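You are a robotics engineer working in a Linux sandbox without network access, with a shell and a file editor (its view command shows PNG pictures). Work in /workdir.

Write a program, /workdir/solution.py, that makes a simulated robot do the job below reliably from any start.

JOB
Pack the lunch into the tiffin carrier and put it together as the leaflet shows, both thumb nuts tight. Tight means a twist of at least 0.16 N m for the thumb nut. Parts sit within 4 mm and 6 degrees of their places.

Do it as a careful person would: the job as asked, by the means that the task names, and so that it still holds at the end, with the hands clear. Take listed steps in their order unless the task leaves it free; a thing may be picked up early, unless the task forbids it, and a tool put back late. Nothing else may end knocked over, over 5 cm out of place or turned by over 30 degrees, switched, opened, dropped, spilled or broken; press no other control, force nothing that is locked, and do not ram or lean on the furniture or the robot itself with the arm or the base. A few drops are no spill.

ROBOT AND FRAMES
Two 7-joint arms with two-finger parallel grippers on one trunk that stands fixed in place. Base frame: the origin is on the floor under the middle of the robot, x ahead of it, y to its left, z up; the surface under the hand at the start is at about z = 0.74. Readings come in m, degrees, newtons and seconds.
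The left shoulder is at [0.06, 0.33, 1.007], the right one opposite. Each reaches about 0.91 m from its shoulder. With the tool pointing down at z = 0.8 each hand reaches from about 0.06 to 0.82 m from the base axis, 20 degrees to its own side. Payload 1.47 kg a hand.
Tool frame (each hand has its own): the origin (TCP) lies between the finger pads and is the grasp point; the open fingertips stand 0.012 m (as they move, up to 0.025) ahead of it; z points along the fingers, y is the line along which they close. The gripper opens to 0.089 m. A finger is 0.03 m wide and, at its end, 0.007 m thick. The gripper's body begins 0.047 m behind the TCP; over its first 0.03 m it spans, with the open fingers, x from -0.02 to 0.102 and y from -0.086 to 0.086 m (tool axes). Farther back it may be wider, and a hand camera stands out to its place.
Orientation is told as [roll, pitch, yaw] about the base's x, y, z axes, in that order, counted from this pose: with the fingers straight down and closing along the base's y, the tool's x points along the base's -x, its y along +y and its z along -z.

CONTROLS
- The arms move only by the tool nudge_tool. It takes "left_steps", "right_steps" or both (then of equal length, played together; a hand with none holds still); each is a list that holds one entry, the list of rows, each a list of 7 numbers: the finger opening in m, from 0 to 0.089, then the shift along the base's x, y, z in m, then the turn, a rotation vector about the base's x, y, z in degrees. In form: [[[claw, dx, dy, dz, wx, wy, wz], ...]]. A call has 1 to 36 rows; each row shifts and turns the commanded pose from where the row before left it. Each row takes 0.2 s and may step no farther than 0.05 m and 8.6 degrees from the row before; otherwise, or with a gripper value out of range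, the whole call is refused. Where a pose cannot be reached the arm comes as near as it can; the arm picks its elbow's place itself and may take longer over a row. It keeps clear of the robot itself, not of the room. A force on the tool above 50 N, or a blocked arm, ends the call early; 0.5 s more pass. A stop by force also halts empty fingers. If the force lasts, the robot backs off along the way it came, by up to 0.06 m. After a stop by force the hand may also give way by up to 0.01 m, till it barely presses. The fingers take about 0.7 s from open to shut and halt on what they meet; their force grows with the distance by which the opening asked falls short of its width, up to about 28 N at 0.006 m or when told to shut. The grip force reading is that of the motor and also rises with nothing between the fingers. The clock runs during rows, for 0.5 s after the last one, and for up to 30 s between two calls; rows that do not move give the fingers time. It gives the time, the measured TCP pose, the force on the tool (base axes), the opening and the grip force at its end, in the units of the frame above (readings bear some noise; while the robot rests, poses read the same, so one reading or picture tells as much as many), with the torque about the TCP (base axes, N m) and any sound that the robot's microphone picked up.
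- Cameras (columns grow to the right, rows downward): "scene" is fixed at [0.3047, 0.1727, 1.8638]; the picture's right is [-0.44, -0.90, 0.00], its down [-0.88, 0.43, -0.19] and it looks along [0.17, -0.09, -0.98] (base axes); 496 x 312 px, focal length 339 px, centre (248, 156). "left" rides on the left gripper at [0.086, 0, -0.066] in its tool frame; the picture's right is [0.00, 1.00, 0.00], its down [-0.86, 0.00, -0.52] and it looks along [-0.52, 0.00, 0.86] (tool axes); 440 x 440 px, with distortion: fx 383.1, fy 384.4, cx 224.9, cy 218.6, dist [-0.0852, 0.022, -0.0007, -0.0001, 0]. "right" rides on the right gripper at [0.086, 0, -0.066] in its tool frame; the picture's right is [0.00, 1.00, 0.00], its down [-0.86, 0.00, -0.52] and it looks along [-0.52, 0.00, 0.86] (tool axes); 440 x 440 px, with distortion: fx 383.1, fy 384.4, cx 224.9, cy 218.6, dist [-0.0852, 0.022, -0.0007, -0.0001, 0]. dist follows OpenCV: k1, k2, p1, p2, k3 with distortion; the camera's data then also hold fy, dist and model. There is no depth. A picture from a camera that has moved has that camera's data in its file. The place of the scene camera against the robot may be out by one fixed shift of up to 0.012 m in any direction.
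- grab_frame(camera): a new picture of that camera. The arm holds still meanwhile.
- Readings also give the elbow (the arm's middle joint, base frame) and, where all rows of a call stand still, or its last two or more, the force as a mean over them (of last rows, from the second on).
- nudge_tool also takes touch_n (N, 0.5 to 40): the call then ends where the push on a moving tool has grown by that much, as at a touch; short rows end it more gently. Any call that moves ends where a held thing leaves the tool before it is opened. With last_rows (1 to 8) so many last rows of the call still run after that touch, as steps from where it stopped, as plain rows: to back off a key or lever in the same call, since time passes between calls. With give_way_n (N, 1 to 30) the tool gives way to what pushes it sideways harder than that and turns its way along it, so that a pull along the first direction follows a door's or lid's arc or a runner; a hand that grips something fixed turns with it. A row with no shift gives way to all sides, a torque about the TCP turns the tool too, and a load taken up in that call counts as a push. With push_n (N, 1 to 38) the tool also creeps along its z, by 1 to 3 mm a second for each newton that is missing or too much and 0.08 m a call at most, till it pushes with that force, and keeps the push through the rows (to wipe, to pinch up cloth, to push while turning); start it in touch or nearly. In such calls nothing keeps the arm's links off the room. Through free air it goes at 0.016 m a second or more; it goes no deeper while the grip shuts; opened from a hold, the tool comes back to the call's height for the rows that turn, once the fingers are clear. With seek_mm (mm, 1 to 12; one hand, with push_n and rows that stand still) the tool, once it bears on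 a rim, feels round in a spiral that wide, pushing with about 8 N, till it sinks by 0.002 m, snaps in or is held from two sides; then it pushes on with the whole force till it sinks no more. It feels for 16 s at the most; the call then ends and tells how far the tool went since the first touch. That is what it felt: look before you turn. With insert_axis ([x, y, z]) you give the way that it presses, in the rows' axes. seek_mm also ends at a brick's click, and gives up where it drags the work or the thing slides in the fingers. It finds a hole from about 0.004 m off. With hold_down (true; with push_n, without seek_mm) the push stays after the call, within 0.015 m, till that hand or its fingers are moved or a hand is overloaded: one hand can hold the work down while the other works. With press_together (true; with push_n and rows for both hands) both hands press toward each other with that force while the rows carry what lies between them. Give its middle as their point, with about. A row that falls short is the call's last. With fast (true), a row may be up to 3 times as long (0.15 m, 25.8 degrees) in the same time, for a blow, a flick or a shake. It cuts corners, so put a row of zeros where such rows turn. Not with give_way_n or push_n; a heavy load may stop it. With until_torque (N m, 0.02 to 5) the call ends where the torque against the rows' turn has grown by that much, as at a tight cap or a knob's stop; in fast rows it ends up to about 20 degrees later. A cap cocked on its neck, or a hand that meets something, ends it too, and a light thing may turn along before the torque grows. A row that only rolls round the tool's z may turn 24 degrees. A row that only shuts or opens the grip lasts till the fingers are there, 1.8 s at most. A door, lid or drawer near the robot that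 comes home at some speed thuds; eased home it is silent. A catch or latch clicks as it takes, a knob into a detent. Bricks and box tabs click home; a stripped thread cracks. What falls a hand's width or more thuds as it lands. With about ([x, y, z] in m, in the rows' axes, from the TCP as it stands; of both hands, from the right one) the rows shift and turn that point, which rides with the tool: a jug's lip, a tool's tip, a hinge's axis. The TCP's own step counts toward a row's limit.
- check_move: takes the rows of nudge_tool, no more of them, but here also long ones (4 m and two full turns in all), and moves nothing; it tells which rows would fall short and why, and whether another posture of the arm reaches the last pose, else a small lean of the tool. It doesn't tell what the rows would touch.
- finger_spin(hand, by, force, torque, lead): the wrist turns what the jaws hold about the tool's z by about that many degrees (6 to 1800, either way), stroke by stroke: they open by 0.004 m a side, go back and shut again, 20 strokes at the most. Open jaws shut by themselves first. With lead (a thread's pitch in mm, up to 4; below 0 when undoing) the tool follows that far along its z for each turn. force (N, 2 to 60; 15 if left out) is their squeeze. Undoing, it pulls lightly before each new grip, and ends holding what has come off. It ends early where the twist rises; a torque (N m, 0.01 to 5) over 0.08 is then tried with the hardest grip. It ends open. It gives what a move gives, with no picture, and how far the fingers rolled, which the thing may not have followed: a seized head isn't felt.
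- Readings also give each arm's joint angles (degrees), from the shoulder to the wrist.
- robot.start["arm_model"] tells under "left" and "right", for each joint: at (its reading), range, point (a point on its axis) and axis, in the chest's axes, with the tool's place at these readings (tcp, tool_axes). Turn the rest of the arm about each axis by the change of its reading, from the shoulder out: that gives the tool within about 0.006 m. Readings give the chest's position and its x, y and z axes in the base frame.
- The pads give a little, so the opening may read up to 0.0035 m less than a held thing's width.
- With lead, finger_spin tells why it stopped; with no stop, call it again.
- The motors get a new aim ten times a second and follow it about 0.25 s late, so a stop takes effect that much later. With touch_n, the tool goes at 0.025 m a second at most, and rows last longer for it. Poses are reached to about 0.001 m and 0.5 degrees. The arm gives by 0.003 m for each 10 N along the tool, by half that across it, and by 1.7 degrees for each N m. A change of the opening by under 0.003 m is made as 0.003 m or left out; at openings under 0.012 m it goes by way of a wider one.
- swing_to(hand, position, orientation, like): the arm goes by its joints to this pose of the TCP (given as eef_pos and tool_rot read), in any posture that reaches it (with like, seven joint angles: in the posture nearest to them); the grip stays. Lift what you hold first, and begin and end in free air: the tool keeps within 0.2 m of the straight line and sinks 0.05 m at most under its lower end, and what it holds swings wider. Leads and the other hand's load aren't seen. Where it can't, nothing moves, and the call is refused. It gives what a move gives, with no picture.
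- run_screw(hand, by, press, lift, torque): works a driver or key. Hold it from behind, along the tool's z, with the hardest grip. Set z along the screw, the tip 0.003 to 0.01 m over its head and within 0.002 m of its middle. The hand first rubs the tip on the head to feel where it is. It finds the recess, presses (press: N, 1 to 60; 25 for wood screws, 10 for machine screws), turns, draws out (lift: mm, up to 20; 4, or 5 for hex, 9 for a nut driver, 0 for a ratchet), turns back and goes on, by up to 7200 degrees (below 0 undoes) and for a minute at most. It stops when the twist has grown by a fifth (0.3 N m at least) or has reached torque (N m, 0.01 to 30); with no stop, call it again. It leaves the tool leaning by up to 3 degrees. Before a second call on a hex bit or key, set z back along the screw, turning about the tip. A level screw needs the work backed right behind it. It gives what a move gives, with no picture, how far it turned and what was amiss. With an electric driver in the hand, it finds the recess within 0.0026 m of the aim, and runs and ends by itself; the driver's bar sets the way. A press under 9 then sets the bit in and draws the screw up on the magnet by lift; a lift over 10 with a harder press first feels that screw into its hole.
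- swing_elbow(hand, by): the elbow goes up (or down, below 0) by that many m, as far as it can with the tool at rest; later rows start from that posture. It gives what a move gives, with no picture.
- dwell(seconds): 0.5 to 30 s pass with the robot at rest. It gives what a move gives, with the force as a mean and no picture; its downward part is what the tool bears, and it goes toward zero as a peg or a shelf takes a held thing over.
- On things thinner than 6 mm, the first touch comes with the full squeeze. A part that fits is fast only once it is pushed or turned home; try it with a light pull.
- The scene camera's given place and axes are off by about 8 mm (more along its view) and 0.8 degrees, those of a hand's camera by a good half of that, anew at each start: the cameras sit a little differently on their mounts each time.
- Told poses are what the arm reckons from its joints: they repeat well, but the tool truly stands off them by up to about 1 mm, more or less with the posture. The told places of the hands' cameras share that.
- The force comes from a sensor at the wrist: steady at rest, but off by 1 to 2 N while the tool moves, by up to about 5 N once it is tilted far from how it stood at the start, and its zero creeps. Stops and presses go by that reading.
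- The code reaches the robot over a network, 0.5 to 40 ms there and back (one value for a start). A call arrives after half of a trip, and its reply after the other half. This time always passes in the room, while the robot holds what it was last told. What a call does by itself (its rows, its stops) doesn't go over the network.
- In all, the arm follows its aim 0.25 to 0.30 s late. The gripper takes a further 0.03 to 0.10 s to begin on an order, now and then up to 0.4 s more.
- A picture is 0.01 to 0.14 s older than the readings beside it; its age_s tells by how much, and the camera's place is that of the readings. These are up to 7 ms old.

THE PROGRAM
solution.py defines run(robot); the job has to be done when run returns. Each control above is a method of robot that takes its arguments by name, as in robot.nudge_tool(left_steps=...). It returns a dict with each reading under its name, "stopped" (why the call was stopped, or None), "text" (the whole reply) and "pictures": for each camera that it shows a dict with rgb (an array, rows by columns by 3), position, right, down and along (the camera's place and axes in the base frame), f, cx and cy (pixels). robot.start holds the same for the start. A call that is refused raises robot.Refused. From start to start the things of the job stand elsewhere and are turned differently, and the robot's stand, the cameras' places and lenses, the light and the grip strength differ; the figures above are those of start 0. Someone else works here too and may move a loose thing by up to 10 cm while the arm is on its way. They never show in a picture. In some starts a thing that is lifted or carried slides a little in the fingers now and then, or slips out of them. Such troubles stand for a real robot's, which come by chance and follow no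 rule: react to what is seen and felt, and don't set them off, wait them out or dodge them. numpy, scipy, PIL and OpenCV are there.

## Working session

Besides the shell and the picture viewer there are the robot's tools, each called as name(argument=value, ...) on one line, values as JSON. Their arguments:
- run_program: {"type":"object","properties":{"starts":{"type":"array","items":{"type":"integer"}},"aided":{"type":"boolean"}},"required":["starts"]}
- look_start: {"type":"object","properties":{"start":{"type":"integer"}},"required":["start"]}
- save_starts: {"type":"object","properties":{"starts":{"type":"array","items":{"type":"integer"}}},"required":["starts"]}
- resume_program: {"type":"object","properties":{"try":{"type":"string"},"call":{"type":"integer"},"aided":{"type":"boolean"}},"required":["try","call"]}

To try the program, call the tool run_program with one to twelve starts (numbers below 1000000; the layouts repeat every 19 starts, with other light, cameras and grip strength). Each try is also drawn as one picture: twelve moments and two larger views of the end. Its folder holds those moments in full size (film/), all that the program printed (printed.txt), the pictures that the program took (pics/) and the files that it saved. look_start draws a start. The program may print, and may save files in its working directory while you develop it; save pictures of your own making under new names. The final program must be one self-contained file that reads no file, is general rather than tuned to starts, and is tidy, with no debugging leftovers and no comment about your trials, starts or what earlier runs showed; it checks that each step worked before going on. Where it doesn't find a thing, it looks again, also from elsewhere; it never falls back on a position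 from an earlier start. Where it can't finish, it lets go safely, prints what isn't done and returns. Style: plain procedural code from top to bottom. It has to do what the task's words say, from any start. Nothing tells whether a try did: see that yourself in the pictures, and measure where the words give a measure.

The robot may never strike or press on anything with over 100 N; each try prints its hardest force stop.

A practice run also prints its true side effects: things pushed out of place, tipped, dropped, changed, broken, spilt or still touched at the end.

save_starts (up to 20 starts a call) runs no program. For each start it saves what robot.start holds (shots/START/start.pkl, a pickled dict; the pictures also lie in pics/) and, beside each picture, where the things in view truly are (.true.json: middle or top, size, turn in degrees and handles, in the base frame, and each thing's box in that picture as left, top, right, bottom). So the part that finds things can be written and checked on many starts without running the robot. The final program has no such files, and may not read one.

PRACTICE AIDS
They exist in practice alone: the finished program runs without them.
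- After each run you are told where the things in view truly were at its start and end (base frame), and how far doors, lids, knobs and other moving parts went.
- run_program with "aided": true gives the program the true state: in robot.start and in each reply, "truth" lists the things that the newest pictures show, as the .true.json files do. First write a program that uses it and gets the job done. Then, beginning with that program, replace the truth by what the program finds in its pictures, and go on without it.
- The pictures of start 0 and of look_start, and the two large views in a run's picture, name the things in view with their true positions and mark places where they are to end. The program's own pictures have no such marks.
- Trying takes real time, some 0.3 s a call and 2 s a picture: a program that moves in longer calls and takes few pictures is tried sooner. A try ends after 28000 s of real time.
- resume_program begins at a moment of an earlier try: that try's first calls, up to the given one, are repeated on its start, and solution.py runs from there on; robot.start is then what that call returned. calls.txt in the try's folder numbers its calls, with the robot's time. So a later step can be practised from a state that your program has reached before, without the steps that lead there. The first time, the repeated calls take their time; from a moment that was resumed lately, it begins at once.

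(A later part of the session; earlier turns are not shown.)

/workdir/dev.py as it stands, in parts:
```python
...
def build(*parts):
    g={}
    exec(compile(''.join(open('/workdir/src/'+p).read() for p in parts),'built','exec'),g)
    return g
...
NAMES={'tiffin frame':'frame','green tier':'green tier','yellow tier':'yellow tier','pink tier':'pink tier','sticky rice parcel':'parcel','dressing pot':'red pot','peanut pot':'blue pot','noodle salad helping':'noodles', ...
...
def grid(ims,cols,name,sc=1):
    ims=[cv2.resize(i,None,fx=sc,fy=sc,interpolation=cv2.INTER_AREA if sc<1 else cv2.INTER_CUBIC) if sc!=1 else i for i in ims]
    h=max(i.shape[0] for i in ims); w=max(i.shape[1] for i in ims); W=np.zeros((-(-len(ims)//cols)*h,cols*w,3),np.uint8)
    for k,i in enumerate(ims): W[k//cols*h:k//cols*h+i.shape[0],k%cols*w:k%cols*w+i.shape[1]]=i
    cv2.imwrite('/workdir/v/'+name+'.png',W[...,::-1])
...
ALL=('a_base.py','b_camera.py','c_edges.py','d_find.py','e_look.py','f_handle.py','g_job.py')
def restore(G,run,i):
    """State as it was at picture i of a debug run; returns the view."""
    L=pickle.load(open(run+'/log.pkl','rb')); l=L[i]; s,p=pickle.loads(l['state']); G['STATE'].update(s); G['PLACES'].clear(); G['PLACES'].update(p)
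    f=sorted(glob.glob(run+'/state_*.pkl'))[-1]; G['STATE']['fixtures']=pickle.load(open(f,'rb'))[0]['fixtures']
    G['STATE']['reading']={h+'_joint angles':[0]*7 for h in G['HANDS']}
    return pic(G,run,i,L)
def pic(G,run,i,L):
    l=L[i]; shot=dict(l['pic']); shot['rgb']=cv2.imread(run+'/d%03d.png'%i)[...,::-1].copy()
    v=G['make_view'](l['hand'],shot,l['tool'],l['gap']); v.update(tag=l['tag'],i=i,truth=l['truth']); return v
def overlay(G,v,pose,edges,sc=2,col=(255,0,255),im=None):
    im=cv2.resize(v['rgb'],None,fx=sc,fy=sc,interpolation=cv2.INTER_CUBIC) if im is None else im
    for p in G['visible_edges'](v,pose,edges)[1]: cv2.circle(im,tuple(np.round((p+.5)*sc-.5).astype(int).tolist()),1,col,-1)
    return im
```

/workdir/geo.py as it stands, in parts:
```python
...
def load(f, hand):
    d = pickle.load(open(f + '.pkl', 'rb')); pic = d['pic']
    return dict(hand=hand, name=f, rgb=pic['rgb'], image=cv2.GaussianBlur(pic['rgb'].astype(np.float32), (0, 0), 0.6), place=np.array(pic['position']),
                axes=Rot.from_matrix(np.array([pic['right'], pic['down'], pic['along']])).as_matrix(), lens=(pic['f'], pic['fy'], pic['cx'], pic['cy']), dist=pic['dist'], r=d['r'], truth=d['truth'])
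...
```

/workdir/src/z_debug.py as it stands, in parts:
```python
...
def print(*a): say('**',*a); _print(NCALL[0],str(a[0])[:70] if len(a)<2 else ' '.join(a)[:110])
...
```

```bash
cd /workdir && cat src/g_job.py
```

```text
# ---------------------------------------------------------------- putting parts in

HOPS = [(0, 0, 0)] + [hop for size in (1, 2) for hop in (
    *[(*point[:2], 0) for point in ring(0.0012 * size, 0, 6)], (0, 0.0006 * size, 0.45 * size), (0, -0.0006 * size, 0.45 * size),
    (0, 0.0006 * size, -0.45 * size), (0, -0.0006 * size, -0.45 * size))]
HOLE_HEIGHT = {"tier": 0.036, "handle": 0.0, "nut": 0.0}
SIDEWAYS = {"parcel": 0.0285, "pot": 0.028, "nut": ROD_OFFSET}
PARCEL_ROLL = shift(z=0.0165) @ turn(x=7) @ shift(z=-0.014)  # lets the camera's strut pass the rod
SNUG, TIGHT, FIRM = 0.06, 0.18, 0.23  # N m
NUT_GRIP_HEIGHT = 0.029
NUT_FLIP = shift(z=0.0184) @ turn(x=180)  # turns a nut over and leaves its wheel in place


def seats(name):
    """The free places for a part, in the frame's axes."""
    kind = kind_of(name)
    taken = [seat[:3, 3] for other, seat in STATE["packed"].items() if kind_of(other) == kind and kind in SIDEWAYS]
    places = [turn(z=angle) @ shift(SIDEWAYS.get(kind, 0.0), 0, SEATS[name]) for angle in (0, 180)]
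    places = [place for place in places if all(length(place[:3, 3] - spot) > 0.03 for spot in taken)]
    return [place @ turn(z=angle) for place in places for angle in (range(0, 360, 30) if kind in ("lid", "nut") else (0,))]


def best_seat(hold):
    """The place that the hand serves most easily with this grip, or None."""
    options = []
    for seat in seats(hold["name"]):
        pose = PLACES["frame"] @ seat @ hold["grip"]
        if reachable(hold["hand"], pose) and reachable(hold["hand"], shift(z=max(0.0, carry_height(hold) - pose[2, 3])) @ pose):
            options.append((abs(posture(hold["hand"], pose)[0][6]) + 300 * length((pose[:3, 3] - PLACES[hold["name"]][:3, 3])[:2]), seat))
    return min(options, key=lambda option: option[0])[1] if options else None


def plan(name, hands, keep_clear=None):
    """A way to take a part and where to bring it: to its seat if one grip serves for that, else to a free spot."""
    options = holds(name, hands)
    for hold in options if keep_clear is None else ():
        seat = best_seat(hold) if hold["use"] == "fit" else None
        if seat is not None:
            return hold, seat, None
    for hold in options[:12]:
        rest = free_rest(hold, np.vstack([PLACES["frame"][:3, 3], *([] if keep_clear is None else [keep_clear])]))
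        if rest is not None:
            return hold, None, rest
    return None


def look_and_plan(name, keep_clear=None):
    """Plans from the near views of the hand that is to take a part; returns the plan and the views."""
    rough = plan(name, HANDS, keep_clear)
    first = rough[0]["hand"] if rough else HANDS[int(PLACES[name][1, 3] < 0.05)]
    for hand in (first, other(first)):
        if keep_clear is None:
            measure_carrier(hand)
        views = look_at(hand, name)
        way = plan(name, (hand,), keep_clear)
        if way:
            return *way, views
    raise Setback(f"there is no way to take the {name}")


def carrier_seen(hold, view):
    """How well the carrier shows at its place, beside the held part."""
    hidden = outline_mask(view, apply(view["tool"] @ inverse(hold["grip"]), SHAPES[kind_of(hold["name"])]))
    views = [{**view, "free": view["free"] & (hidden == 0)}]
    return max(edge_score(views, pose, edges_of("frame"), 2.0)
               for pose in (PLACES["frame"], fit_part("frame", views, PLACES["frame"], LEVEL / 5, (7, 4))))


def aimed_at_rod(view, goal):
    """A nut's goal moved onto the end of its rod as a near view shows it."""
    start, spread = shift(*goal[:2, 3], PLACES["frame"][2, 3]), np.array([0.002, 0.002, 0.0002, 0, 0, 0])
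    pose = fit_edges([view], start, stacked(ROD_END, SLEEVE), spread, (6, 4))
    pose = fit_edges([view], pose, ROD_END, spread / 3, (3, 2.5, 2))
    return shift(*(pose - start)[:2, 3]) @ goal if edge_score([view], pose, ROD_END, 1.0) > 0.4 else goal


def upside_down(hold, view):
    """True if a held nut shows its collar on top."""
    pose = view["tool"] @ inverse(hold["grip"])
    upright, overturned = (match("nut", [view], fit_part("nut", [view], start, FREE / 4, (6, 4, 3))) for start in (pose, pose @ NUT_FLIP))
    return overturned > upright


def bring_over(hold, goal):
    """Carries a part to above its place and checks there how it is held and where the carrier stands; returns the goal."""
    pose = goal @ hold["grip"]
    travel(hold["hand"], shift(z=max(0.0, carry_height(hold) - pose[2, 3])) @ pose, carry_height(hold))
    view = measure_hold(hold)
    if carrier_seen(hold, view) < 0.45:
        raise Setback("the carrier has moved")
    if kind_of(hold["name"]) != "nut":
        return goal
    if upside_down(hold, view):
        raise Setback(f"the {hold['name']} is upside down")
    return aimed_at_rod(view, goal)


def thread_on(hold, goal):
    """Brings the holes of a part onto the rods, trying round about if it stands on their tips."""
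    hand = hold["hand"]
    entry = shift(z=ROD_TOP - SEATS[hold["name"]] - HOLE_HEIGHT[kind_of(hold["name"])] + 0.005)
    for x, y, angle in [hop for hop in HOPS if not hop[2] or kind_of(hold["name"]) != "nut"]:
        settle(hand, entry @ goal @ shift(x, y) @ turn(z=angle) @ hold["grip"])
        if lower(hand, 0.0105) < 0.002:
            return
        move(hand, shift(z=0.007) @ tool_pose(hand))
        measure_hold(hold)
    raise Setback(f"the {hold['name']} does not go onto the rods")


def height_left(hold, goal):
    return tool_pose(hold["hand"])[2, 3] - (goal @ hold["grip"])[2, 3]


def slide_home(hold, goal):
    """Lowers a part onto its seat; where it catches on the way, the hand gives way to the side."""
    hand = hold["hand"]
    for x, y, _ in HOPS[:7]:
        move(hand, shift(x / 2, y / 2) @ tool_pose(hand))
        lower(hand, height_left(hold, goal) + 0.003, 5)
        if height_left(hold, goal) > 0.0015:
            measure_hold(hold)
        if height_left(hold, goal) < 0.0025:
            return
        move(hand, shift(-x / 2, -y / 2, 0.002) @ tool_pose(hand))
    raise Setback(f"the {hold['name']} does not go down onto its seat")


def lay_in(hold, goal):
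    """Lays food or the lid in from above."""
    name, hand = hold["name"], hold["hand"]
    settle(hand, shift(z=max(0.02, 0.95 - (goal @ hold["grip"])[2, 3])) @ goal @ hold["grip"])
    if name == "lid":
        slide_home(hold, goal)
    elif lower(hand, height_left(hold, goal) + 0.002 * (kind_of(name) == "pot")) > 0.014:
        raise Setback(f"the {name} does not go into its tier")


def run_down(hand):
    """Spins the nut between the fingers until it is snug."""
    for _ in range(5):
        stopped = command("finger_spin", hand=hand, by=1800, lead=1.0, torque=SNUG, force=15)
        STATE["opening"][hand] = gap(hand)
        if stopped:
            break
    if "torque asked for" not in str(stopped):
        raise Setback(f"the nut did not come snug: {stopped}")


def leave_nut(hand):
    set_opening(hand, 0.034)
    move(hand, shift(z=0.03) @ tool_pose(hand), step=0.01)
    rise(hand)
    set_opening(hand, IDLE_OPENING)


def screw_on(hold, goal):
    """Runs a nut down to its seat. The first one is eased off again, since alone it would lever the stack up."""
    hand = hold["hand"]
    lower(hand, height_left(hold, goal) - 0.003, 2.5)
    set_opening(hand, 0.03)
    STATE["hold"] = None
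    nut = tool_pose(hand) @ inverse(hold["grip"])
    settle(hand, tool(nut[:3, 3] + NUT_GRIP_HEIGHT * UP, heading_of(tool_pose(hand)[:3, 0])))
    run_down(hand)
    if hold["name"] == "nut 1":
        set_opening(hand, 0.0)
        move(hand, tool_pose(hand) @ turn(z=-70))
    leave_nut(hand)


def fit_packed(name, views):
    """The pose that the pictures show for a packed part, and how well it fits."""
    views = prepared(name, views, middle(name, PLACES[name]))
    starts = [shift(z=higher) @ PLACES[name] for higher in ((0, 0.007) if kind_of(name) == "nut" else (0,))]
    poses = [fit_part(name, views, start, LEVEL if kind_of(name) in SOFT else FREE, (8, 6, 4, 3, 2.5)) for start in starts]
    return max(((pose, match(name, views, pose)) for pose in poses), key=lambda fit: fit[1])


def knob_shows(views, pose):
    knob = apply(pose, ring(0.005, 0.029, 12))
    return np.mean([sample(mask_of(view, "dark", knob[0]), project(view, knob)[None]) for view in views]) > 0.12


def sits(name, views):
    pose, score = fit_packed(name, views)
    miss = inverse(PLACES[name]) @ pose
    turned = 0 if kind_of(name) in ROUND else abs(heading_of(miss[:3, 0]))
    weights = (1, 1, 0.3 if kind_of(name) == "nut" and miss[2, 3] > 0 else 1.6)  # a high nut is run down when it is tightened
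    placed = length(miss[:3, 3] * weights) < 0.004 and max(turned, tilt_of(miss)) < 6
    return score > 0.35 and placed and (name != "lid" or knob_shows(views, pose))


def confirm(name, seat, hand):
    """Checks in new pictures whether a part sits at its place, and if so notes it as packed."""
    loose, STATE["packed"][name] = PLACES[name], seat
    try:
        if sits(name, measure_carrier(hand)):
            return True
    except Setback as setback:
        print(f"No view of the {name} at its place: {setback}.")
    del STATE["packed"][name]
    PLACES[name] = loose
    return False


def install(name):
    """Brings a part to its place in the carrier, by way of a free spot if it needs another grip."""
    if name in STATE["brought"] and confirm(name, *STATE["brought"][name]):
        return
    if not STATE["packed"]:
        stand_frame()
    for _ in range(8):
        hold, seat, rest, views = look_and_plan(name)
        if not take(hold, views):
            continue
        if seat is None:
            put_down(hold, rest)
            continue
        STATE["brought"][name] = seat, hold["hand"]
        goal = bring_over(hold, PLACES["frame"] @ seat @ (PARCEL_ROLL if kind_of(name) == "parcel" else np.eye(4)))
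        if kind_of(name) in HOLE_HEIGHT:
            thread_on(hold, goal)
        if kind_of(name) == "nut":
            screw_on(hold, goal)
        else:
            (slide_home if kind_of(name) in HOLE_HEIGHT else lay_in)(hold, goal)
            let_go(hold, goal)
        if not confirm(name, seat, hold["hand"]):
            raise Setback(f"the {name} does not sit at its place")
        return
    raise Setback(f"the {name} could not be taken in a useful way")


def turning_grip(name):
    """The hand and the heading with which a nut on its rod is turned most easily."""
    options = []
    for hand, heading in itertools.product(HANDS, range(0, 360, 15)):
        pose = tool(PLACES[name][:3, 3] + NUT_GRIP_HEIGHT * UP, heading)
        if reachable(hand, pose) and reachable(hand, shift(z=0.05) @ pose):
            joints, span = posture(hand, pose)
            options.append((abs(joints[6]) / 900 + span, hand, heading))
    if not options:
        raise Setback(f"the {name} is out of reach")
    return min(options)[1:]


def twist(hand):
    return STATE["reading"][hand + "_moment"][2]


def stroke(hand):
    """Turns the nut between the open fingers on in short steps; returns the greatest twist that it withstood at rest."""
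    start, zero, twists = tool_pose(hand), twist(hand), [0.0]
    set_opening(hand, 0.0)
    while len(twists) <= 20 and twists[-1] < FIRM:
        play(hand, [np.r_[0, 0, 0, 0, 0, -2.5], np.zeros(6), np.zeros(6)])
        twists.append(twist(hand) - zero)
    set_opening(hand, 0.034)
    settle(hand, start)
    return max(twists)


def tighten(name):
    hand, heading = turning_grip(name)
    pose, score = fit_packed(name, measure_carrier(hand))
    if score < 0.35:
        raise Setback(f"the {name} is not on its rod")
    lowest = PLACES[name][2, 3] + NUT_GRIP_HEIGHT
    grasp = tool((*pose[:2, 3], max(lowest, pose[2, 3] + NUT_GRIP_HEIGHT - 0.001)), heading)
    travel(hand, shift(z=0.03) @ grasp)
    set_opening(hand, 0.036)
    reach_for(name, hand, grasp, 0.003)
    settle(hand, grasp)
    for _ in range(8):
        withstood = stroke(hand)
        if withstood >= TIGHT and tool_pose(hand)[2, 3] < lowest + 0.003:
            leave_nut(hand)
            return
        if withstood < SNUG:
            run_down(hand)
            settle(hand, tool(tool_pose(hand)[:3, 3], heading))
    raise Setback(f"the {name} does not come tight on its seat")


# ---------------------------------------------------------------- making room

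def workable(pose):
    """True if both hands can serve a carrier that stands at this pose."""
    return all(reachable(hand, tool(apply(pose, np.array([side * ROD_OFFSET, 0, 0.26])), heading_of(side * pose[:3, 0])))
               and reachable(hand, tool(pose[:3, 3] + 0.29 * UP, heading_of(pose[:3, 0]) + 90 * side + 90))
               for hand in HANDS for side in (1, -1))


def stands_level(pose):
    foot = apply(pose, SHAPES["frame"][:64])
    margin = 0.0 if pose is PLACES["frame"] else 0.008
    return tilt_of(pose) < 1 and np.ptp(np.r_[table_height(foot, margin), table_height(foot[:48], -0.02)]) == 0


def in_the_way(spot):
    return [name for name in SEATS if distance_to(spot[None], cloud_of(name))[0] < (0.09 if kind_of(name) in ("tier", "lid") else 0.11)]


def work_place():
    """Where the carrier is best put together: within the reach of both hands, with as little as may be to move for it."""
    options = []
    poses = [PLACES["frame"]] + [shift(*spot) @ turn(z=90 + np.clip(350 * spot[1], -35, 35)) for spot in level_spots(0.07)]
    for pose in poses:
        reach = max(length((pose[:3, 3] - SHOULDER[hand])[:2]) for hand in HANDS)
        if reach < 0.68 and stands_level(pose):
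            moves = sum(1 if kind_of(name) in ("parcel", "pot", "nut", "noodles") else 2.5 for name in in_the_way(pose[:3, 3]))
            options.append((moves + (pose is not PLACES["frame"]) + 20 * max(0, reach - 0.57) + 9 * (not workable(pose)), pose))
    return min(options, key=lambda option: option[0])[1]


def set_aside(name, spot):
    for _ in range(5):
        if name not in in_the_way(spot):
            return
        hold, _, rest, views = look_and_plan(name, spot)
        if take(hold, views):
            put_down(hold, rest)
    raise Setback(f"the {name} is still in the way")


def frame_move(goal):
    """A grip on a rod with which the frame can be brought to a pose, and that pose (or the same turned about)."""
    cloud = obstacles("frame")
    options = [(hold["cost"] + effort(hold["hand"], end @ hold["grip"], 0.024, cloud), hold, end)
               for hold in holds("frame", HANDS) for end in (goal, goal @ turn(z=180))]
    cost, hold, end = min(options, key=lambda option: option[0], default=(np.inf, None, None))
    if cost == np.inf:
        raise Setback("there is no way to move the frame")
    return hold, end


def stand_frame():
    """Stands the frame where both hands can work on it, with room round it."""
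    goal = work_place()
    moving = goal is not PLACES["frame"]
    for name in in_the_way(goal[:3, 3]):
        set_aside(name, goal[:3, 3])
    if moving:
        views = look_at(frame_move(goal)[0]["hand"], "frame")
        hold, end = frame_move(goal)
        if not take(hold, views):
            raise Setback("the frame has moved")
        put_down(hold, end)


# ---------------------------------------------------------------- the job

def free_hands():
    """Sets down what is held, and lifts both hands clear."""
    hold = STATE.get("hold")
    if hold:
        rest = free_rest(hold, PLACES["frame"][None, :3, 3]) if hold["name"] != "frame" else None
        try:
            put_down(hold, hold["part"] if rest is None else rest)
        except Setback:
            STATE["hold"] = None
            lower(hold["hand"], (tool_pose(hold["hand"]) @ inverse(hold["grip"]))[2, 3] - TABLE)
    STATE["hold"] = None
    for hand in HANDS:
        set_opening(hand, min(IDLE_OPENING, max(gap(hand) + 0.006, 0.015)))
        rise(hand)
        set_opening(hand, IDLE_OPENING)


def take_stock():
    views = survey()
    map_table(views)
    if STATE["packed"]:
        find_carrier(views, TABLE_AREA)
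    find_loose_parts(views)


def persist(step, *arguments):
    """Does a step; after a setback it frees the hands, looks round and tries again."""
    for attempt in range(8):
        try:
            if attempt:
                free_hands()
            if attempt and step is not explore:
                take_stock()
            return step(*arguments)
        except Setback as setback:
            print(f"Setback: {setback}.")
    raise Setback(f"gave up after {attempt + 1} attempts")


def run(robot):
    STATE.update(robot=robot, reading=robot.start, hold=None)
    for hand in HANDS:
        set_opening(hand, IDLE_OPENING)
    try:
        persist(explore)
        for name in SEATS:
            persist(install, name)
        for name in ("nut 1", "nut 2") * 2:
            persist(tighten, name)
        print("The carrier is packed and both nuts are tight.")
    except Setback as setback:
        print(f"Not done ({setback}):", ", ".join([name for name in SEATS if name not in STATE["packed"]] + ["tightening the nuts"]))
    try:
        free_hands()
        for hand in HANDS:
            park(hand)
    except Setback as setback:
        print(f"The hands are not parked: {setback}.")
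```

```bash
cd /workdir && cat src/z_debug.py src/z_drops.py dev.py resume.py lg.sh mk.sh ed.py
```

```text
# ======== debug wrapper (development only)
import pickle, time, traceback
NAMES={'tiffin frame':'frame','green tier':'green tier','yellow tier':'yellow tier','pink tier':'pink tier','sticky rice parcel':'parcel','dressing pot':'red pot','peanut pot':'blue pot','noodle salad helping':'noodles','tiffin lid':'lid','carrying handle':'handle','thumb nut':'nut'}
LOG=[]; TAG=['']; NCALL=[0]
_print=print; OUT=open('dbg.txt','w')
def say(*a): _print('%4d %4.0fs'%(NCALL[0],STATE['reading']['time_s']),*a,file=OUT,flush=True)
def print(*a): say('**',*a); _print(NCALL[0],str(a[0])[:70] if len(a)<2 else ' '.join(a)[:110])
def versus(name,pose):
    ts=[t for l in LOG[-3:][::-1] for t in l['truth'] or [] if NAMES.get(t['name'])==sort_of(name)]
    if not ts: return 'at %s y%.0f t%.0f'%(middle(name,pose).round(3),heading_of(pose[:3,0]),tilt_of(pose))
    c=middle(name,pose); t=min(ts,key=lambda t:round(length(c-t['centre']),2))
    return 'at %s err %s y%.1f t%.0f/%d'%(c.round(3),((c-t['centre'])*1000).round(1),0 if kind_of(name) in ROUND else (heading_of(pose[:3,0])-t['yaw']+90)%180-90,tilt_of(pose),t['tilt'])
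_command=command
def command(name,**a):
    NCALL[0]+=1; before=STATE['reading']
    try: s=_command(name,**a)
    except Setback as e:
        if 'refused' in str(e): NCALL[0]-=1; say('  refused',name,a)
        raise
    if s and not ('touch_n' in a and 'changed by as' in s): say('  stop',name,s[:150])
    if s and 'blocked' in s:
        for r in (before,STATE['reading']): say('   ',*[r[h+k] for h in HANDS if h in s for k in('_joint angles','_elbow','_eef_pos','_tool_rot')])
        say('   ',str(a)[:300])
    if name=='finger_spin': h=a['hand']; say('  spin',a['torque'],STATE['reading'].get('fingers rolled'),STATE['reading'].get('strokes'),STATE['reading'][h+'_eef_pos'],STATE['reading'][h+'_moment'],STATE['reading'][h+'_ft_force'])
    return s
def take_picture(hand):
    play(hand,[np.zeros(6)]); NCALL[0]+=1
    r=STATE['robot'].grab_frame(camera=hand); pic=dict(r['pictures'][hand]); view=make_view(hand,pic,tool_pose(hand),gap(hand))
    cv2.imwrite('d%03d.png'%len(LOG),pic.pop('rgb')[...,::-1])
    LOG.append(dict(tag=TAG[0],hand=hand,pic=pic,tool=tool_pose(hand),gap=gap(hand),truth=r.get('truth'),call=NCALL[0],state=pickle.dumps(({k:v for k,v in STATE.items() if k not in('robot','reading','fixtures')},PLACES))))
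    return view
def wrap(fname,after=None,tag=None):
    f=globals()[fname]
    def g(*a,**k):
        old=TAG[0]
        if tag: TAG[0]=tag(*a)
        try: r=f(*a,**k)
        finally: TAG[0]=old
        if after: after(r,*a)
        return r
    globals()[fname]=g
def keep(label):
    pickle.dump(({k:v for k,v in STATE.items() if k not in('robot','reading')},PLACES),open('state_%04d.pkl'%NCALL[0],'wb')); pickle.dump(LOG,open('log.pkl','wb')); say('==',label)
def stock(r,*a):
    for n,p in PLACES.items():
        if n in STATE['packed']: continue
        ts=[t for l in LOG[-40:] for t in l['truth'] or [] if NAMES.get(t['name'])==sort_of(n)]
        if ts:
            t=min(ts,key=lambda t:length(middle(n,p)-t['centre'])); e=middle(n,p)-t['centre']
            if length(e)>0.003 or abs(tilt_of(p)-t['tilt'])>5: say('  survey',n,(e*1000).round(),round(tilt_of(p)),t['tilt'])
    say('  wall %.3f'%STATE['wall'],'missing',[n for n in SEARCH_ORDER if n not in PLACES])
wrap('survey',tag=lambda *a:'survey'); wrap('calibrate',tag=lambda *a:'cal')
wrap('fit_mount',lambda r,h,*a:say('mount',h,(STATE['mount'][h]*np.r_[[1000]*3,[1]*5]).round(2),'%.2f'%r))
wrap('find_loose_parts',stock)
wrap('look_at',lambda r,h,n:say('look',h,n,versus(n,PLACES[n])),lambda h,n:'look '+n)
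wrap('measure_carrier',lambda r,h:say('carrier',h,len(LOG),PLACES['frame'][:3,3].round(4),'%.2f'%heading_of(PLACES['frame'][:3,0]),'m%.2f/%.2f'%(match('frame',r,PLACES['frame']),edge_score(r,PLACES['frame'],carrier_edges((),.11),1.)),versus('frame',PLACES['frame']).split('err')[-1]),lambda h:'carrier')
wrap('take',lambda r,hold,v:say('take',hold['hand'],hold['name'],hold['use'],r,'c%.2f'%hold['cost'],versus(hold['name'],hold['part']),'gap',gap(hold['hand']),STATE['reading'][hold['hand']+'_grip_force']),lambda hold,v:'hover '+hold['name'])
_measure_hold=measure_hold
def measure_hold(hold):
    TAG[0]='held '+hold['name']; g=hold['grip']; r=_measure_hold(hold); d=inverse(g)@hold['grip']; p=LOG[-1]['tool']@inverse(hold['grip']); dp=inverse(LOG[-1]['tool']@inverse(g))@p
    say('held',len(LOG)-1,'moved',(dp[:3,3]*1000).round(1),Rotation.from_matrix(dp[:3,:3]).as_rotvec(degrees=True).round(1),'m%.2f'%edge_score([r],p,HELD_EDGES.get(kind_of(hold['name']),RIM),1.),versus(hold['name'],p).split('err')[-1]); return r
_edge_score=edge_score
def edge_score(*a): STATE['dbg']=_edge_score(*a); return STATE['dbg']
wrap('lower',lambda r,h,d,*a:say('  lower %.1f left %.1f'%(d*1000,r*1000),'z',STATE['reading'][h+'_eef_pos'][2],STATE['reading'][h+'_ft_force'],STATE['reading'][h+'_moment']))
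_check_hold=check_hold
def check_hold(hold):
    try: _check_hold(hold)
    except Setback: say('  gap',gap(hold['hand']),STATE['reading'][hold['hand']+'_grip_force'],'asked',STATE['opening'][hold['hand']]); raise
_still=still_there
def still_there(n,V):
    r=_still(n,V); p=fit_part(n,V,PLACES[n],FREE/4,(8,6,4,3)) if V else PLACES[n]; v=versus(n,PLACES[n])
    say('  near',n,r,len(LOG)-1,'m%.2f'%(match(n,V,p) if V else -1),'d%.1f'%(1e3*length(middle(n,p)-middle(n,PLACES[n])))); return r
def nut_angles(hand):
    take_picture(hand); T={t['name']+str(round(t['centre'][1],1)):t for t in LOG[-1]['truth'] or [] if t['name'] in('thumb nut','carrying handle')}
    f=[t['yaw'] for t in T.values() if 'handle' in t['name']]
    return [round((t['yaw']-f[0])%360) for t in sorted(T.values(),key=lambda t:t['centre'][1]) if 'nut' in t['name']]+f if f else ''
wrap('stroke',lambda r,h:say('  stroke',h,'%.2f'%r,nut_angles(h)))
wrap('carrier_seen',lambda r,h,v:say('  seen %.2f'%r))
wrap('aimed_at_rod',lambda r,v,g:say('  rod',((r-g)[:2,3]*1e3).round(1),'m%.2f'%STATE['dbg']))
wrap('put_down',lambda r,hold,g:say('put',hold['name'],g[:3,3].round(3)))
_confirm=confirm; _fit_packed=fit_packed
def fit_packed(*a): STATE['dbgp'],STATE['dbg']=_fit_packed(*a); return STATE['dbgp'],STATE['dbg']
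STATE['dbgp']=np.eye(4)
def confirm(n,s,h):
    try: return _confirm(n,s,h)
    finally: m=inverse(PLACES['frame']@s)@STATE['dbgp']; say('confirm',n,'m%.2f'%STATE['dbg'],'fit',(m[:3,3]*1e3).round(1),'%.0f t%.0f'%(heading_of(m[:3,0]),tilt_of(m)),'seat',versus(n,PLACES['frame']@s).split('err')[-1])
_persist=persist
def persist(step,*a):
    if RESUME and (step.__name__=='explore' or step.__name__=='install' and a[0] in STATE['packed']) and step.__name__ not in RESUME[1:]: return
    keep(step.__name__+str(a)); return _persist(step,*a)
RESUME=PRELUDE=None
_run=run
def run(robot):
    t0=time.time()
    if RESUME:
        s,p=pickle.loads(RESUME[0]); STATE.update(s); PLACES.update(p)
    if PRELUDE: STATE.update(robot=robot,reading=robot.start,hold=None); STATE['opening']={h:gap(h) for h in HANDS}; PRELUDE()
    try: _run(robot)
    except Exception: say(traceback.format_exc()); _print(traceback.format_exc()[-300:])
    finally: keep('end %.0f s real, %.0f s cpu'%(time.time()-t0,time.process_time()))

# ======== practice: drop some parts on purpose
_take=take; DROPS={}
def take(hold,views):
    if not DROPS:
        rng=np.random.default_rng(int(STATE['robot'].start['left_eef_pos'][0]*1e4))
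        for n in ['handle','nut 1']+list(rng.choice(['parcel 1','parcel 2'],1))+list(rng.choice(['red pot','blue pot','nut 2','lid','pink tier','noodles'],2,replace=False)):
            DROPS[str(n)]=(0,0) if n in('lid','pink tier','noodles') else [(60,0),(0,60)][n=='handle' or rng.random()<.4]
    r=_take(hold,views); n,h=hold['name'],hold['hand']
    if r and DROPS.get(n):
        lean,roll=DROPS[n]; DROPS[n]=None; p=hold['part'][:3,3]
        if lean or roll: travel(h,tool((p[0],p[1],0.87),heading_of(p-SHOULDER[h]),lean*.75)@turn(x=roll*.75))
        else: move(h,shift(z=0.15)@hold['part']@hold['grip'])
        set_opening(h,0.089); say('DROP',n,lean,roll); check_hold(hold)
    return r
import pickle,glob,sys,os,time
def build(*parts):
    g={}
    exec(compile(''.join(open('/workdir/src/'+p).read() for p in parts),'built','exec'),g)
    return g
import numpy as np, cv2
RUNS=sorted(glob.glob('/workdir/runs/014_*'))+sorted(glob.glob('/workdir/runs/013_*'))
NAMES={'tiffin frame':'frame','green tier':'green tier','yellow tier':'yellow tier','pink tier':'pink tier','sticky rice parcel':'parcel','dressing pot':'red pot','peanut pot':'blue pot','noodle salad helping':'noodles','tiffin lid':'lid','carrying handle':'handle','thumb nut':'nut'}
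def load_run(G,run,want=None):
    L=pickle.load(open(run+'/log.pkl','rb')); V=[]; T={}
    for i,l in enumerate(L):
        for t in l['truth'] or []:
            if 'size' in t:
                n=NAMES.get(t['name'],t['name'])
                if not any(k[0]==n and np.linalg.norm(np.subtract(k[1],t['centre']))<0.01 for k in T): T[(n,tuple(t['centre']))]=t
        if want and not any(l['tag'].startswith(w) for w in want): continue
        shot=dict(l['pic']); shot['rgb']=cv2.imread(run+'/d%03d.png'%i)[...,::-1].copy()
        v=G['make_view'](l['hand'],shot,l['tool'],l['gap']); v['tag']=l['tag']; v['i']=i; v['truth']=l['truth']; V.append(v)
    truth=[dict(t,name=k[0],pose=G['shift'](t['centre'][0],t['centre'][1],t['centre'][2]-t['size'][2]/2)@G['turn'](z=t['yaw'])) for k,t in T.items()]
    return V,truth
def grid(ims,cols,name,sc=1):
    ims=[cv2.resize(i,None,fx=sc,fy=sc,interpolation=cv2.INTER_AREA if sc<1 else cv2.INTER_CUBIC) if sc!=1 else i for i in ims]
    h=max(i.shape[0] for i in ims); w=max(i.shape[1] for i in ims); W=np.zeros((-(-len(ims)//cols)*h,cols*w,3),np.uint8)
    for k,i in enumerate(ims): W[k//cols*h:k//cols*h+i.shape[0],k%cols*w:k%cols*w+i.shape[1]]=i
    cv2.imwrite('/workdir/v/'+name+'.png',W[...,::-1])
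def crop(G,v,c,half,size=110,pts=None,label=None,img=None):
    uv=G['project'](v,np.array([c]))[0]; d=np.linalg.norm(v['camera'][:3,3]-c); r=half*384/d; k=size/2/r
    M=np.array([[k,0,size/2-k*uv[0]],[0,k,size/2-k*uv[1]]]); im=cv2.warpAffine(v['rgb'] if img is None else img,M,(size,size),flags=cv2.INTER_CUBIC)
    if pts is not None:
        for p in G['project'](v,pts)*k+M[:,2]:
            if 0<=p[0]<size-.5 and 0<=p[1]<size-.5: im[int(p[1]+.5),int(p[0]+.5)]=(255,0,255)
    if label: cv2.putText(im,label,(2,10),0,0.35,(0,255,255),1)
    return im
def setup(G,run,want):
    S=G['STATE']; S['mount']=pickle.load(open('/workdir/mounts.pkl','rb'))[run]; V,T=load_run(G,run,want)
    for h in G['HANDS']:
        S['gains'][h]=np.ones(3); G['balance_colours'](h,[v for v in V if v['hand']==h and v['tag']=='survey'])
    S['boards']=[(t['pose'],np.array(t['size'][:2])) for t in T if 'board' in t['name']]
    return V,T
def err(G,n,P,t):
    d=(G['middle'](n,P)-t['centre'])*1000; y=(G['heading_of'](P[:3,0])-t['yaw']+90)%180-90 if G['kind_of'](n) not in G['ROUND'] else 0
    return '%.0f,%.0f,%.0f y%.0f t%.0f%s'%(*d,y,G['tilt_of'](P),'/%d'%t['tilt'] if t['tilt'] else '')
ALL=('a_base.py','b_camera.py','c_edges.py','d_find.py','e_look.py','f_handle.py','g_job.py')
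def restore(G,run,i):
    """State as it was at picture i of a debug run; returns the view."""
    L=pickle.load(open(run+'/log.pkl','rb')); l=L[i]; s,p=pickle.loads(l['state']); G['STATE'].update(s); G['PLACES'].clear(); G['PLACES'].update(p)
    f=sorted(glob.glob(run+'/state_*.pkl'))[-1]; G['STATE']['fixtures']=pickle.load(open(f,'rb'))[0]['fixtures']
    G['STATE']['reading']={h+'_joint angles':[0]*7 for h in G['HANDS']}
    return pic(G,run,i,L)
def pic(G,run,i,L):
    l=L[i]; shot=dict(l['pic']); shot['rgb']=cv2.imread(run+'/d%03d.png'%i)[...,::-1].copy()
    v=G['make_view'](l['hand'],shot,l['tool'],l['gap']); v.update(tag=l['tag'],i=i,truth=l['truth']); return v
def overlay(G,v,pose,edges,sc=2,col=(255,0,255),im=None):
    im=cv2.resize(v['rgb'],None,fx=sc,fy=sc,interpolation=cv2.INTER_CUBIC) if im is None else im
    for p in G['visible_edges'](v,pose,edges)[1]: cv2.circle(im,tuple(np.round((p+.5)*sc-.5).astype(int).tolist()),1,col,-1)
    return im
"""python resume.py RUN CALL [prelude code] [steps...]: builds solution.py with the debug wrapper and a saved state."""
import sys,subprocess,base64,zlib
run,call=sys.argv[1],int(sys.argv[2]); pre=sys.argv[3] if len(sys.argv)>3 else ''
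b=open('/workdir/runs/%s/state_%04d.pkl'%(run,call),'rb').read()
open('/tmp/z_resume.py','w').write('import base64,zlib\nRESUME=(zlib.decompress(base64.b64decode(%r)),*%r)\n'%(base64.b64encode(zlib.compress(b)).decode(),sys.argv[4:])+('def PRELUDE():\n    '+pre+'\n' if pre else ''))
subprocess.run(['/workdir/mk.sh','src/z_debug.py','/tmp/z_resume.py'])
#!/bin/bash
# lg.sh RUN FROM TO : compact log between two calls
awk -v a=$2 -v b=$3 '$1>=a && $1<=b' /workdir/runs/$1/dbg.txt | grep -v " carrier \| seen \|  wall\|== inst" | sed -E 's/^ *([0-9]+) +[0-9]+s +/\1 /; s/ +/ /g; s/\[ /[/g; s/stopped in //; s/; the commanded.*//; s/ \[[-0-9., ]*\] \[[-0-9., ]*\]$//' | cut -c1-140
#!/bin/bash
cd /workdir; cat src/a_base.py src/b_camera.py src/c_edges.py src/d_find.py src/e_look.py src/f_handle.py src/g_job.py "$@" > solution.py; python -m py_compile solution.py && wc -l solution.py
def rep(path,*pairs):
    p='/workdir/src/'+path; s=open(p).read()
    for a,b in zip(pairs[::2],pairs[1::2]):
        assert s.count(a)==1,(s.count(a),a)
        s=s.replace(a,b)
    open(p,'w').write(s)
```

```bash
cd /workdir && grep -H "mount" runs/032_*/dbg.txt runs/029_*/dbg.txt | cut -c1-140; grep " carrier " runs/032_start56/dbg.txt | cut -c1-130 | head -50
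```

```text
runs/032_start44/dbg.txt:  79   83s mount left [ 0.88  4.8   6.43 -0.44 -0.43  0.15  0.07  0.15] 0.77
runs/032_start44/dbg.txt: 123  134s mount right [ 1.74  0.19  5.48  0.17 -0.05 -0.03 -0.04  0.11] 0.95
runs/032_start50/dbg.txt:  85   99s mount left [ 6.14  3.31 -8.59  0.62 -0.16 -0.57  0.03 -0.02] 0.75
runs/032_start50/dbg.txt: 128  150s mount right [ 1.07  3.94  7.02 -0.23  0.01 -0.16 -0.06 -0.09] 1.00
runs/032_start51/dbg.txt:  81   95s mount left [ 0.13  2.35 -4.14 -0.07 -0.13  0.07  0.14  0.02] 0.72
runs/032_start51/dbg.txt: 123  145s mount right [ 2.5   7.18 11.27 -0.22  0.41  0.    0.09  0.07] 0.91
runs/032_start52/dbg.txt:  78   90s mount left [-3.39  6.11 -1.6   0.03 -0.24 -0.16  0.1   0.02] 0.88
runs/032_start52/dbg.txt: 116  136s mount right [-0.21  1.1   1.76 -0.4  -0.28  0.21  0.04 -0.01] 0.98
runs/032_start53/dbg.txt:  78   89s mount left [-7.8  -2.01 -4.04  0.48 -0.25  0.02  0.02 -0.05] 0.78
runs/032_start53/dbg.txt: 119  137s mount right [ 0.57 -5.29  2.65  0.24  0.23 -0.05  0.06 -0.09] 0.93
runs/032_start54/dbg.txt:  81   94s mount left [-4.08  1.83 -0.63 -0.27  0.72  0.21  0.11 -0.09] 0.83
runs/032_start54/dbg.txt: 119  138s mount right [ 2.37 -1.2   1.13 -0.73  0.22  0.07  0.04  0.06] 0.95
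runs/032_start55/dbg.txt:  81   91s mount left [-7.57 -0.08 -2.57 -0.14  0.16 -0.35  0.01  0.05] 0.90
runs/032_start55/dbg.txt: 119  134s mount right [ 4.28  1.54  3.3  -0.01 -0.04  0.08 -0.09  0.03] 0.98
runs/032_start56/dbg.txt:  79   94s mount left [ -1.48  -5.35 -14.15   0.18   0.22  -0.03   0.08   0.05] 0.76
runs/032_start56/dbg.txt: 122  144s mount right [ 2.89 -4.5   0.38 -0.18 -0.02  0.56 -0.06  0.07] 0.94
runs/029_start10/dbg.txt:  78   92s mount left [-1.42 -0.15  1.76 -0.18  0.22 -0.04 -0.09 -0.07] 0.83
runs/029_start10/dbg.txt: 121  142s mount right [ 2.3   1.39 -9.82 -0.45  0.1  -0.27  0.08 -0.1 ] 0.96
runs/029_start2/dbg.txt:  79   92s mount left [ 1.83  2.54  0.58 -0.26 -0.06  0.15  0.06 -0.1 ] 0.88
runs/029_start2/dbg.txt: 119  141s mount right [ 5.74  3.53 -1.85 -0.3   0.2   0.19 -0.08 -0.13] 0.95
runs/029_start4/dbg.txt:  80   93s mount left [ 0.64 -1.26  3.78 -0.33  0.06 -0.    0.1   0.04] 0.82
runs/029_start4/dbg.txt: 118  137s mount right [-2.2  -3.56 -7.6   0.27  0.11 -0.15 -0.05  0.06] 0.91
runs/029_start5/dbg.txt:  79   91s mount left [ -0.28   2.87 -11.36   0.24   0.42   0.18   0.09  -0.03] 0.75
runs/029_start5/dbg.txt: 123  142s mount right [-1.61  2.29  0.54 -0.19  0.08  0.04  0.06  0.05] 0.96
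runs/029_start8/dbg.txt:  78   90s mount left [-2.46  2.18  2.09 -0.13 -0.16 -0.07 -0.01 -0.07] 0.89
runs/029_start8/dbg.txt: 121  140s mount right [ 1.61  1.95  2.49  0.17  0.06 -0.15 -0.06 -0.04] 0.94
runs/029_start9/dbg.txt:  78   87s mount left [-4.76  1.13 -0.54  0.33 -0.02 -0.45 -0.06  0.02] 0.85
runs/029_start9/dbg.txt: 118  134s mount right [ 2.48  0.64  8.76  0.03  0.47 -0.03 -0.17  0.07] 0.97
 228  298s carrier left 43 [ 0.5521 -0.0391  0.75  ] 90.68 m0.61/0.70  [1.1 1.9 0.2] y0.7 t0/0
 359  464s carrier left 69 [ 0.5454 -0.0446  0.75  ] 73.90 m0.64/0.75  [1.4 1.4 0.2] y-0.1 t0/0
 420  541s carrier left 77 [ 0.5454 -0.0451  0.75  ] 73.69 m0.67/0.73  [1.4 0.9 0.2] y0.7 t0/0
 430  556s carrier right 80 [ 0.544  -0.0461  0.75  ] 73.51 m0.59/0.72  [-0.  -0.1  0.2] y0.5 t0/0
 482  624s carrier right 88 [ 0.5439 -0.0464  0.75  ] 73.35 m0.58/0.75  [-0.1 -0.4  0.2] y0.3 t0/0
 492  640s carrier left 91 [ 0.5452 -0.045   0.75  ] 73.73 m0.54/0.77  [1.2 1.  0.2] y0.7 t0/0
 550  719s carrier left 99 [ 0.5454 -0.0452  0.75  ] 73.70 m0.73/0.77  [1.4 0.8 0.2] y0.7 t0/0
 559  728s carrier left 102 [ 0.5454 -0.0455  0.75  ] 73.53 m0.71/0.68  [1.4 0.5 0.2] y0.5 t0/0
 618  801s carrier left 110 [ 0.5453 -0.0447  0.75  ] 73.68 m0.77/0.67  [1.3 1.3 0.2] y0.7 t0/0
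 628  814s carrier right 113 [ 0.5439 -0.0463  0.75  ] 73.36 m0.64/0.75  [-0.1 -0.3  0.2] y0.4 t0/0
 672  869s carrier right 121 [ 0.544  -0.0464  0.75  ] 73.37 m0.64/0.76  [ 0.  -0.4  0.2] y0.4 t0/0
 682  885s carrier left 124 [ 0.5453 -0.0449  0.75  ] 73.63 m0.73/0.77  [1.3 1.1 0.2] y0.6 t0/0
 732  948s carrier left 132 [ 0.5453 -0.045   0.75  ] 73.76 m0.71/0.70  [1.3 1.  0.2] y0.8 t0/0
 741  957s carrier left 135 [ 0.5453 -0.045   0.75  ] 73.72 m0.68/0.84  [1.3 1.  0.2] y0.7 t0/0
 794 1025s carrier left 143 [ 0.5455 -0.0457  0.75  ] 73.44 m0.67/0.59  [1.5 0.3 0.2] y0.4 t0/0
 803 1034s carrier left 146 [ 0.5453 -0.0451  0.75  ] 73.59 m0.65/0.58  [1.3 0.9 0.2] y0.6 t0/0
 857 1105s carrier left 154 [ 0.5454 -0.0454  0.75  ] 73.58 m0.68/0.62  [1.4 0.6 0.2] y0.6 t0/0
 867 1118s carrier right 157 [ 0.5439 -0.0462  0.75  ] 73.42 m0.57/0.66  [-0.1 -0.2  0.2] y0.4 t0/0
 923 1183s carrier right 165 [ 0.544  -0.0462  0.75  ] 73.45 m0.69/0.61  [-0.  -0.2  0.2] y0.4 t0/0
 932 1191s carrier right 168 [ 0.544  -0.0464  0.75  ] 73.36 m0.65/0.60  [-0.  -0.4  0.2] y0.4 t0/0
 985 1255s carrier right 176 [ 0.5435 -0.0462  0.75  ] 72.21 m0.53/0.54  [-0.5 -0.2  0.2] y-0.8 t0/0
 995 1268s carrier left 179 [ 0.5453 -0.0451  0.75  ] 73.27 m0.48/0.54  [1.3 0.9 0.2] y0.3 t0/0
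1067 1359s carrier left 199 [ 0.5448 -0.045   0.75  ] 73.42 m0.51/0.63  [0.8 1.  0.2] y0.4 t0/0
1115 1421s carrier left 207 [ 0.5454 -0.0455  0.75  ] 73.55 m0.43/0.52  [1.4 0.5 0.2] y0.6 t0/0
1193 1661s ** No view of the nut 1 at its place: the carrier is not where it was.
1265 1747s ** No view of the nut 1 at its place: the carrier is not where it was.
1274 1756s ** Setback: the carrier is not where it was.
1340 1840s ** No view of the nut 1 at its place: the carrier is not where it was.
1349 1849s ** Setback: the carrier is not where it was.
1421 1944s ** No view of the nut 1 at its place: the carrier is not where it was.
1430 1953s ** Setback: the carrier is not where it was.
1502 2046s ** No view of the nut 1 at its place: the carrier is not where it was.
1511 2054s ** Setback: the carrier is not where it was.
1571 2128s carrier left 332 [ 0.5461 -0.0452  0.75  ] 74.04 m0.49/0.70  [2.1 1.8 0.2] y0.0 t0/0
1580 2138s carrier left 335 [ 0.5446 -0.0454  0.75  ] 73.79 m0.44/0.53  [0.6 1.6 0.2] y-0.2 t0/0
1640 2212s ** Setback: the carrier is not where it was.
1694 2271s ** Setback: the carrier is not where it was.
1748 2328s ** Setback: the carrier is not where it was.
1802 2388s carrier left 401 [ 0.5459 -0.045   0.75  ] 73.82 m0.47/0.66  [1.9 2.  0.2] y-0.2 t0/0
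1878 2635s carrier left 410 [ 0.5453 -0.0454  0.75  ] 73.66 m0.53/0.64  [1.3 0.6 0.2] y0.7 t0/0
1887 2644s carrier left 413 [ 0.5453 -0.0456  0.75  ] 73.58 m0.51/0.60  [1.3 0.4 0.2] y0.6 t0/0
1971 2741s carrier right 418 [ 0.5445 -0.0455  0.75  ] 72.65 m0.68/0.83  [-0.5  0.5  0.2] y-0.4 t0/0
2014 2788s carrier left 422 [ 0.5453 -0.0446  0.75  ] 72.83 m0.49/0.58  [1.3 1.4 0.2] y0.8 t0/0
2059 2839s carrier right 426 [ 0.5441 -0.0449  0.75  ] 72.24 m0.71/0.87  [0.1 0.1 0.2] y0.2 t0/0
2103 2890s ** The carrier is packed and both nuts are tight.
```

```bash
cd /workdir && grep -H "\*\*" runs/032_*/dbg.txt runs/029_*/dbg.txt runs/02[0-3]_*/dbg.txt 2>/dev/null| grep -i "slip\|not held" | cut -c1-140; nproc; free -g | head -2
```

```text
runs/032_start44/dbg.txt: 630  794s ** Setback: the pink tier slipped out of the fingers.
runs/032_start54/dbg.txt: 930 1190s ** Setback: the lid slipped out of the fingers.
runs/032_start56/dbg.txt: 255  330s ** Setback: the green tier slipped out of the fingers.
runs/029_start8/dbg.txt:1806 2377s ** Setback: the nut 2 slipped out of the fingers.
runs/029_start8/dbg.txt:1938 2527s ** Setback: the nut 2 slipped out of the fingers.
runs/023_start11/dbg.txt: 334  446s ** Setback: the parcel 2 is not held as it should be.
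runs/023_start11/dbg.txt: 414  547s ** Setback: the parcel 2 is not held as it should be.
runs/023_start11/dbg.txt: 847 1117s ** Setback: the pink tier is not held as it should be.
runs/023_start11/dbg.txt: 995 1306s ** Setback: the noodles is not held as it should be.
runs/023_start11/dbg.txt:1072 1401s ** Setback: the noodles is not held as it should be.
runs/023_start11/dbg.txt:1149 1503s ** Setback: the noodles is not held as it should be.
runs/023_start11/dbg.txt:1227 1597s ** Setback: the noodles is not held as it should be.
runs/023_start11/dbg.txt:1304 1691s ** Setback: the noodles is not held as it should be.
runs/023_start12/dbg.txt: 430  592s ** Setback: the noodles is not held as it should be.
runs/023_start12/dbg.txt: 720  976s ** Setback: the parcel 2 is not held as it should be.
runs/023_start12/dbg.txt:1838 2363s ** Setback: the nut 1 is not held as it should be.
runs/023_start12/dbg.txt:2056 2788s ** Setback: the nut 2 is not held as it should be.
runs/023_start15/dbg.txt: 389  491s ** Setback: the parcel 2 is not held as it should be.
runs/023_start15/dbg.txt: 722  915s ** Setback: the blue pot is not held as it should be.
runs/023_start2/dbg.txt: 273  362s ** Setback: the parcel 1 is not held as it should be.
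runs/023_start2/dbg.txt: 353  472s ** Setback: the parcel 1 is not held as it should be.
runs/023_start2/dbg.txt: 465  622s ** Setback: the parcel 1 is not held as it should be.
runs/023_start4/dbg.txt: 196  257s ** Setback: the nut 2 is not held as it should be.
runs/023_start4/dbg.txt: 341  457s ** Setback: the nut 2 is not held as it should be.
runs/023_start4/dbg.txt: 580  776s ** Setback: the parcel 1 is not held as it should be.
runs/023_start6/dbg.txt: 437  574s ** Setback: the parcel 1 is not held as it should be.
runs/023_start6/dbg.txt: 517  682s ** Setback: the parcel 1 is not held as it should be.
runs/023_start6/dbg.txt: 597  789s ** Setback: the parcel 1 is not held as it should be.
runs/023_start6/dbg.txt: 699  919s ** Setback: the parcel 1 is not held as it should be.
2
               total        used        free      shared  buff/cache   available
Mem:               3           0           3           0           0           3
```

```bash
cd /workdir && cat > t30.py <<'E'
from dev import *
G=build(*ALL); run='/workdir/runs/'+sys.argv[1]; hand=sys.argv[2]
L=pickle.load(open(run+'/log.pkl','rb'))
idx=[i for i,l in enumerate(L) if l['tag']=='cal' and l['hand']==hand]
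restore(G,run,35)
V=[pic(G,run,i,L) for i in idx]
print(idx,G['STATE']['mount'])
# which part
ctr=G['point_seen'](V[0],np.array([224.,180.]),0.79)
n=min(G['PLACES'],key=lambda n:np.linalg.norm(G['PLACES'][n][:2,3]-ctr[:2])); print(n,G['PLACES'][n][:3,3])
print([ (t['name'],t['centre']) for t in V[0]['truth'] if NAMES.get(t['name'])==n])
E=G['EDGES']['lid'] if n=='lid' else G['RIM']
P=G['fit_edges'](V,G['PLACES'][n],E,G['LEVEL'],(6,4,3,2)); print(P[:3,3])
print([round(G['edge_score']([v],P,E,1.0),2) for v in V])
grid([overlay(G,v,P,E,1) for v in V],4,'a')
E
python t30.py 032_start56 left
```

```text
[13, 14, 15, 16, 17, 18, 19, 20] {'left': array([-0.00147805, -0.00535258, -0.01414572,  0.18407226,  0.22493302,
       -0.03464728,  0.07500459,  0.04943873]), 'right': array([ 2.88550266e-03, -4.50355957e-03,  3.76109247e-04, -1.79252107e-01,
       -1.63969831e-02,  5.58016411e-01, -6.05172222e-02,  7.17093127e-02])}
green tier [0.50402997 0.53855749 0.75      ]
[('green tier', [0.504, 0.537, 0.776])]
[0.50388024 0.5384299  0.75      ]
[np.float64(0.81), np.float64(0.76), np.float64(0.83), np.float64(0.72), np.float64(0.83), np.float64(0.76), np.float64(0.85), np.float64(0.76)]
```

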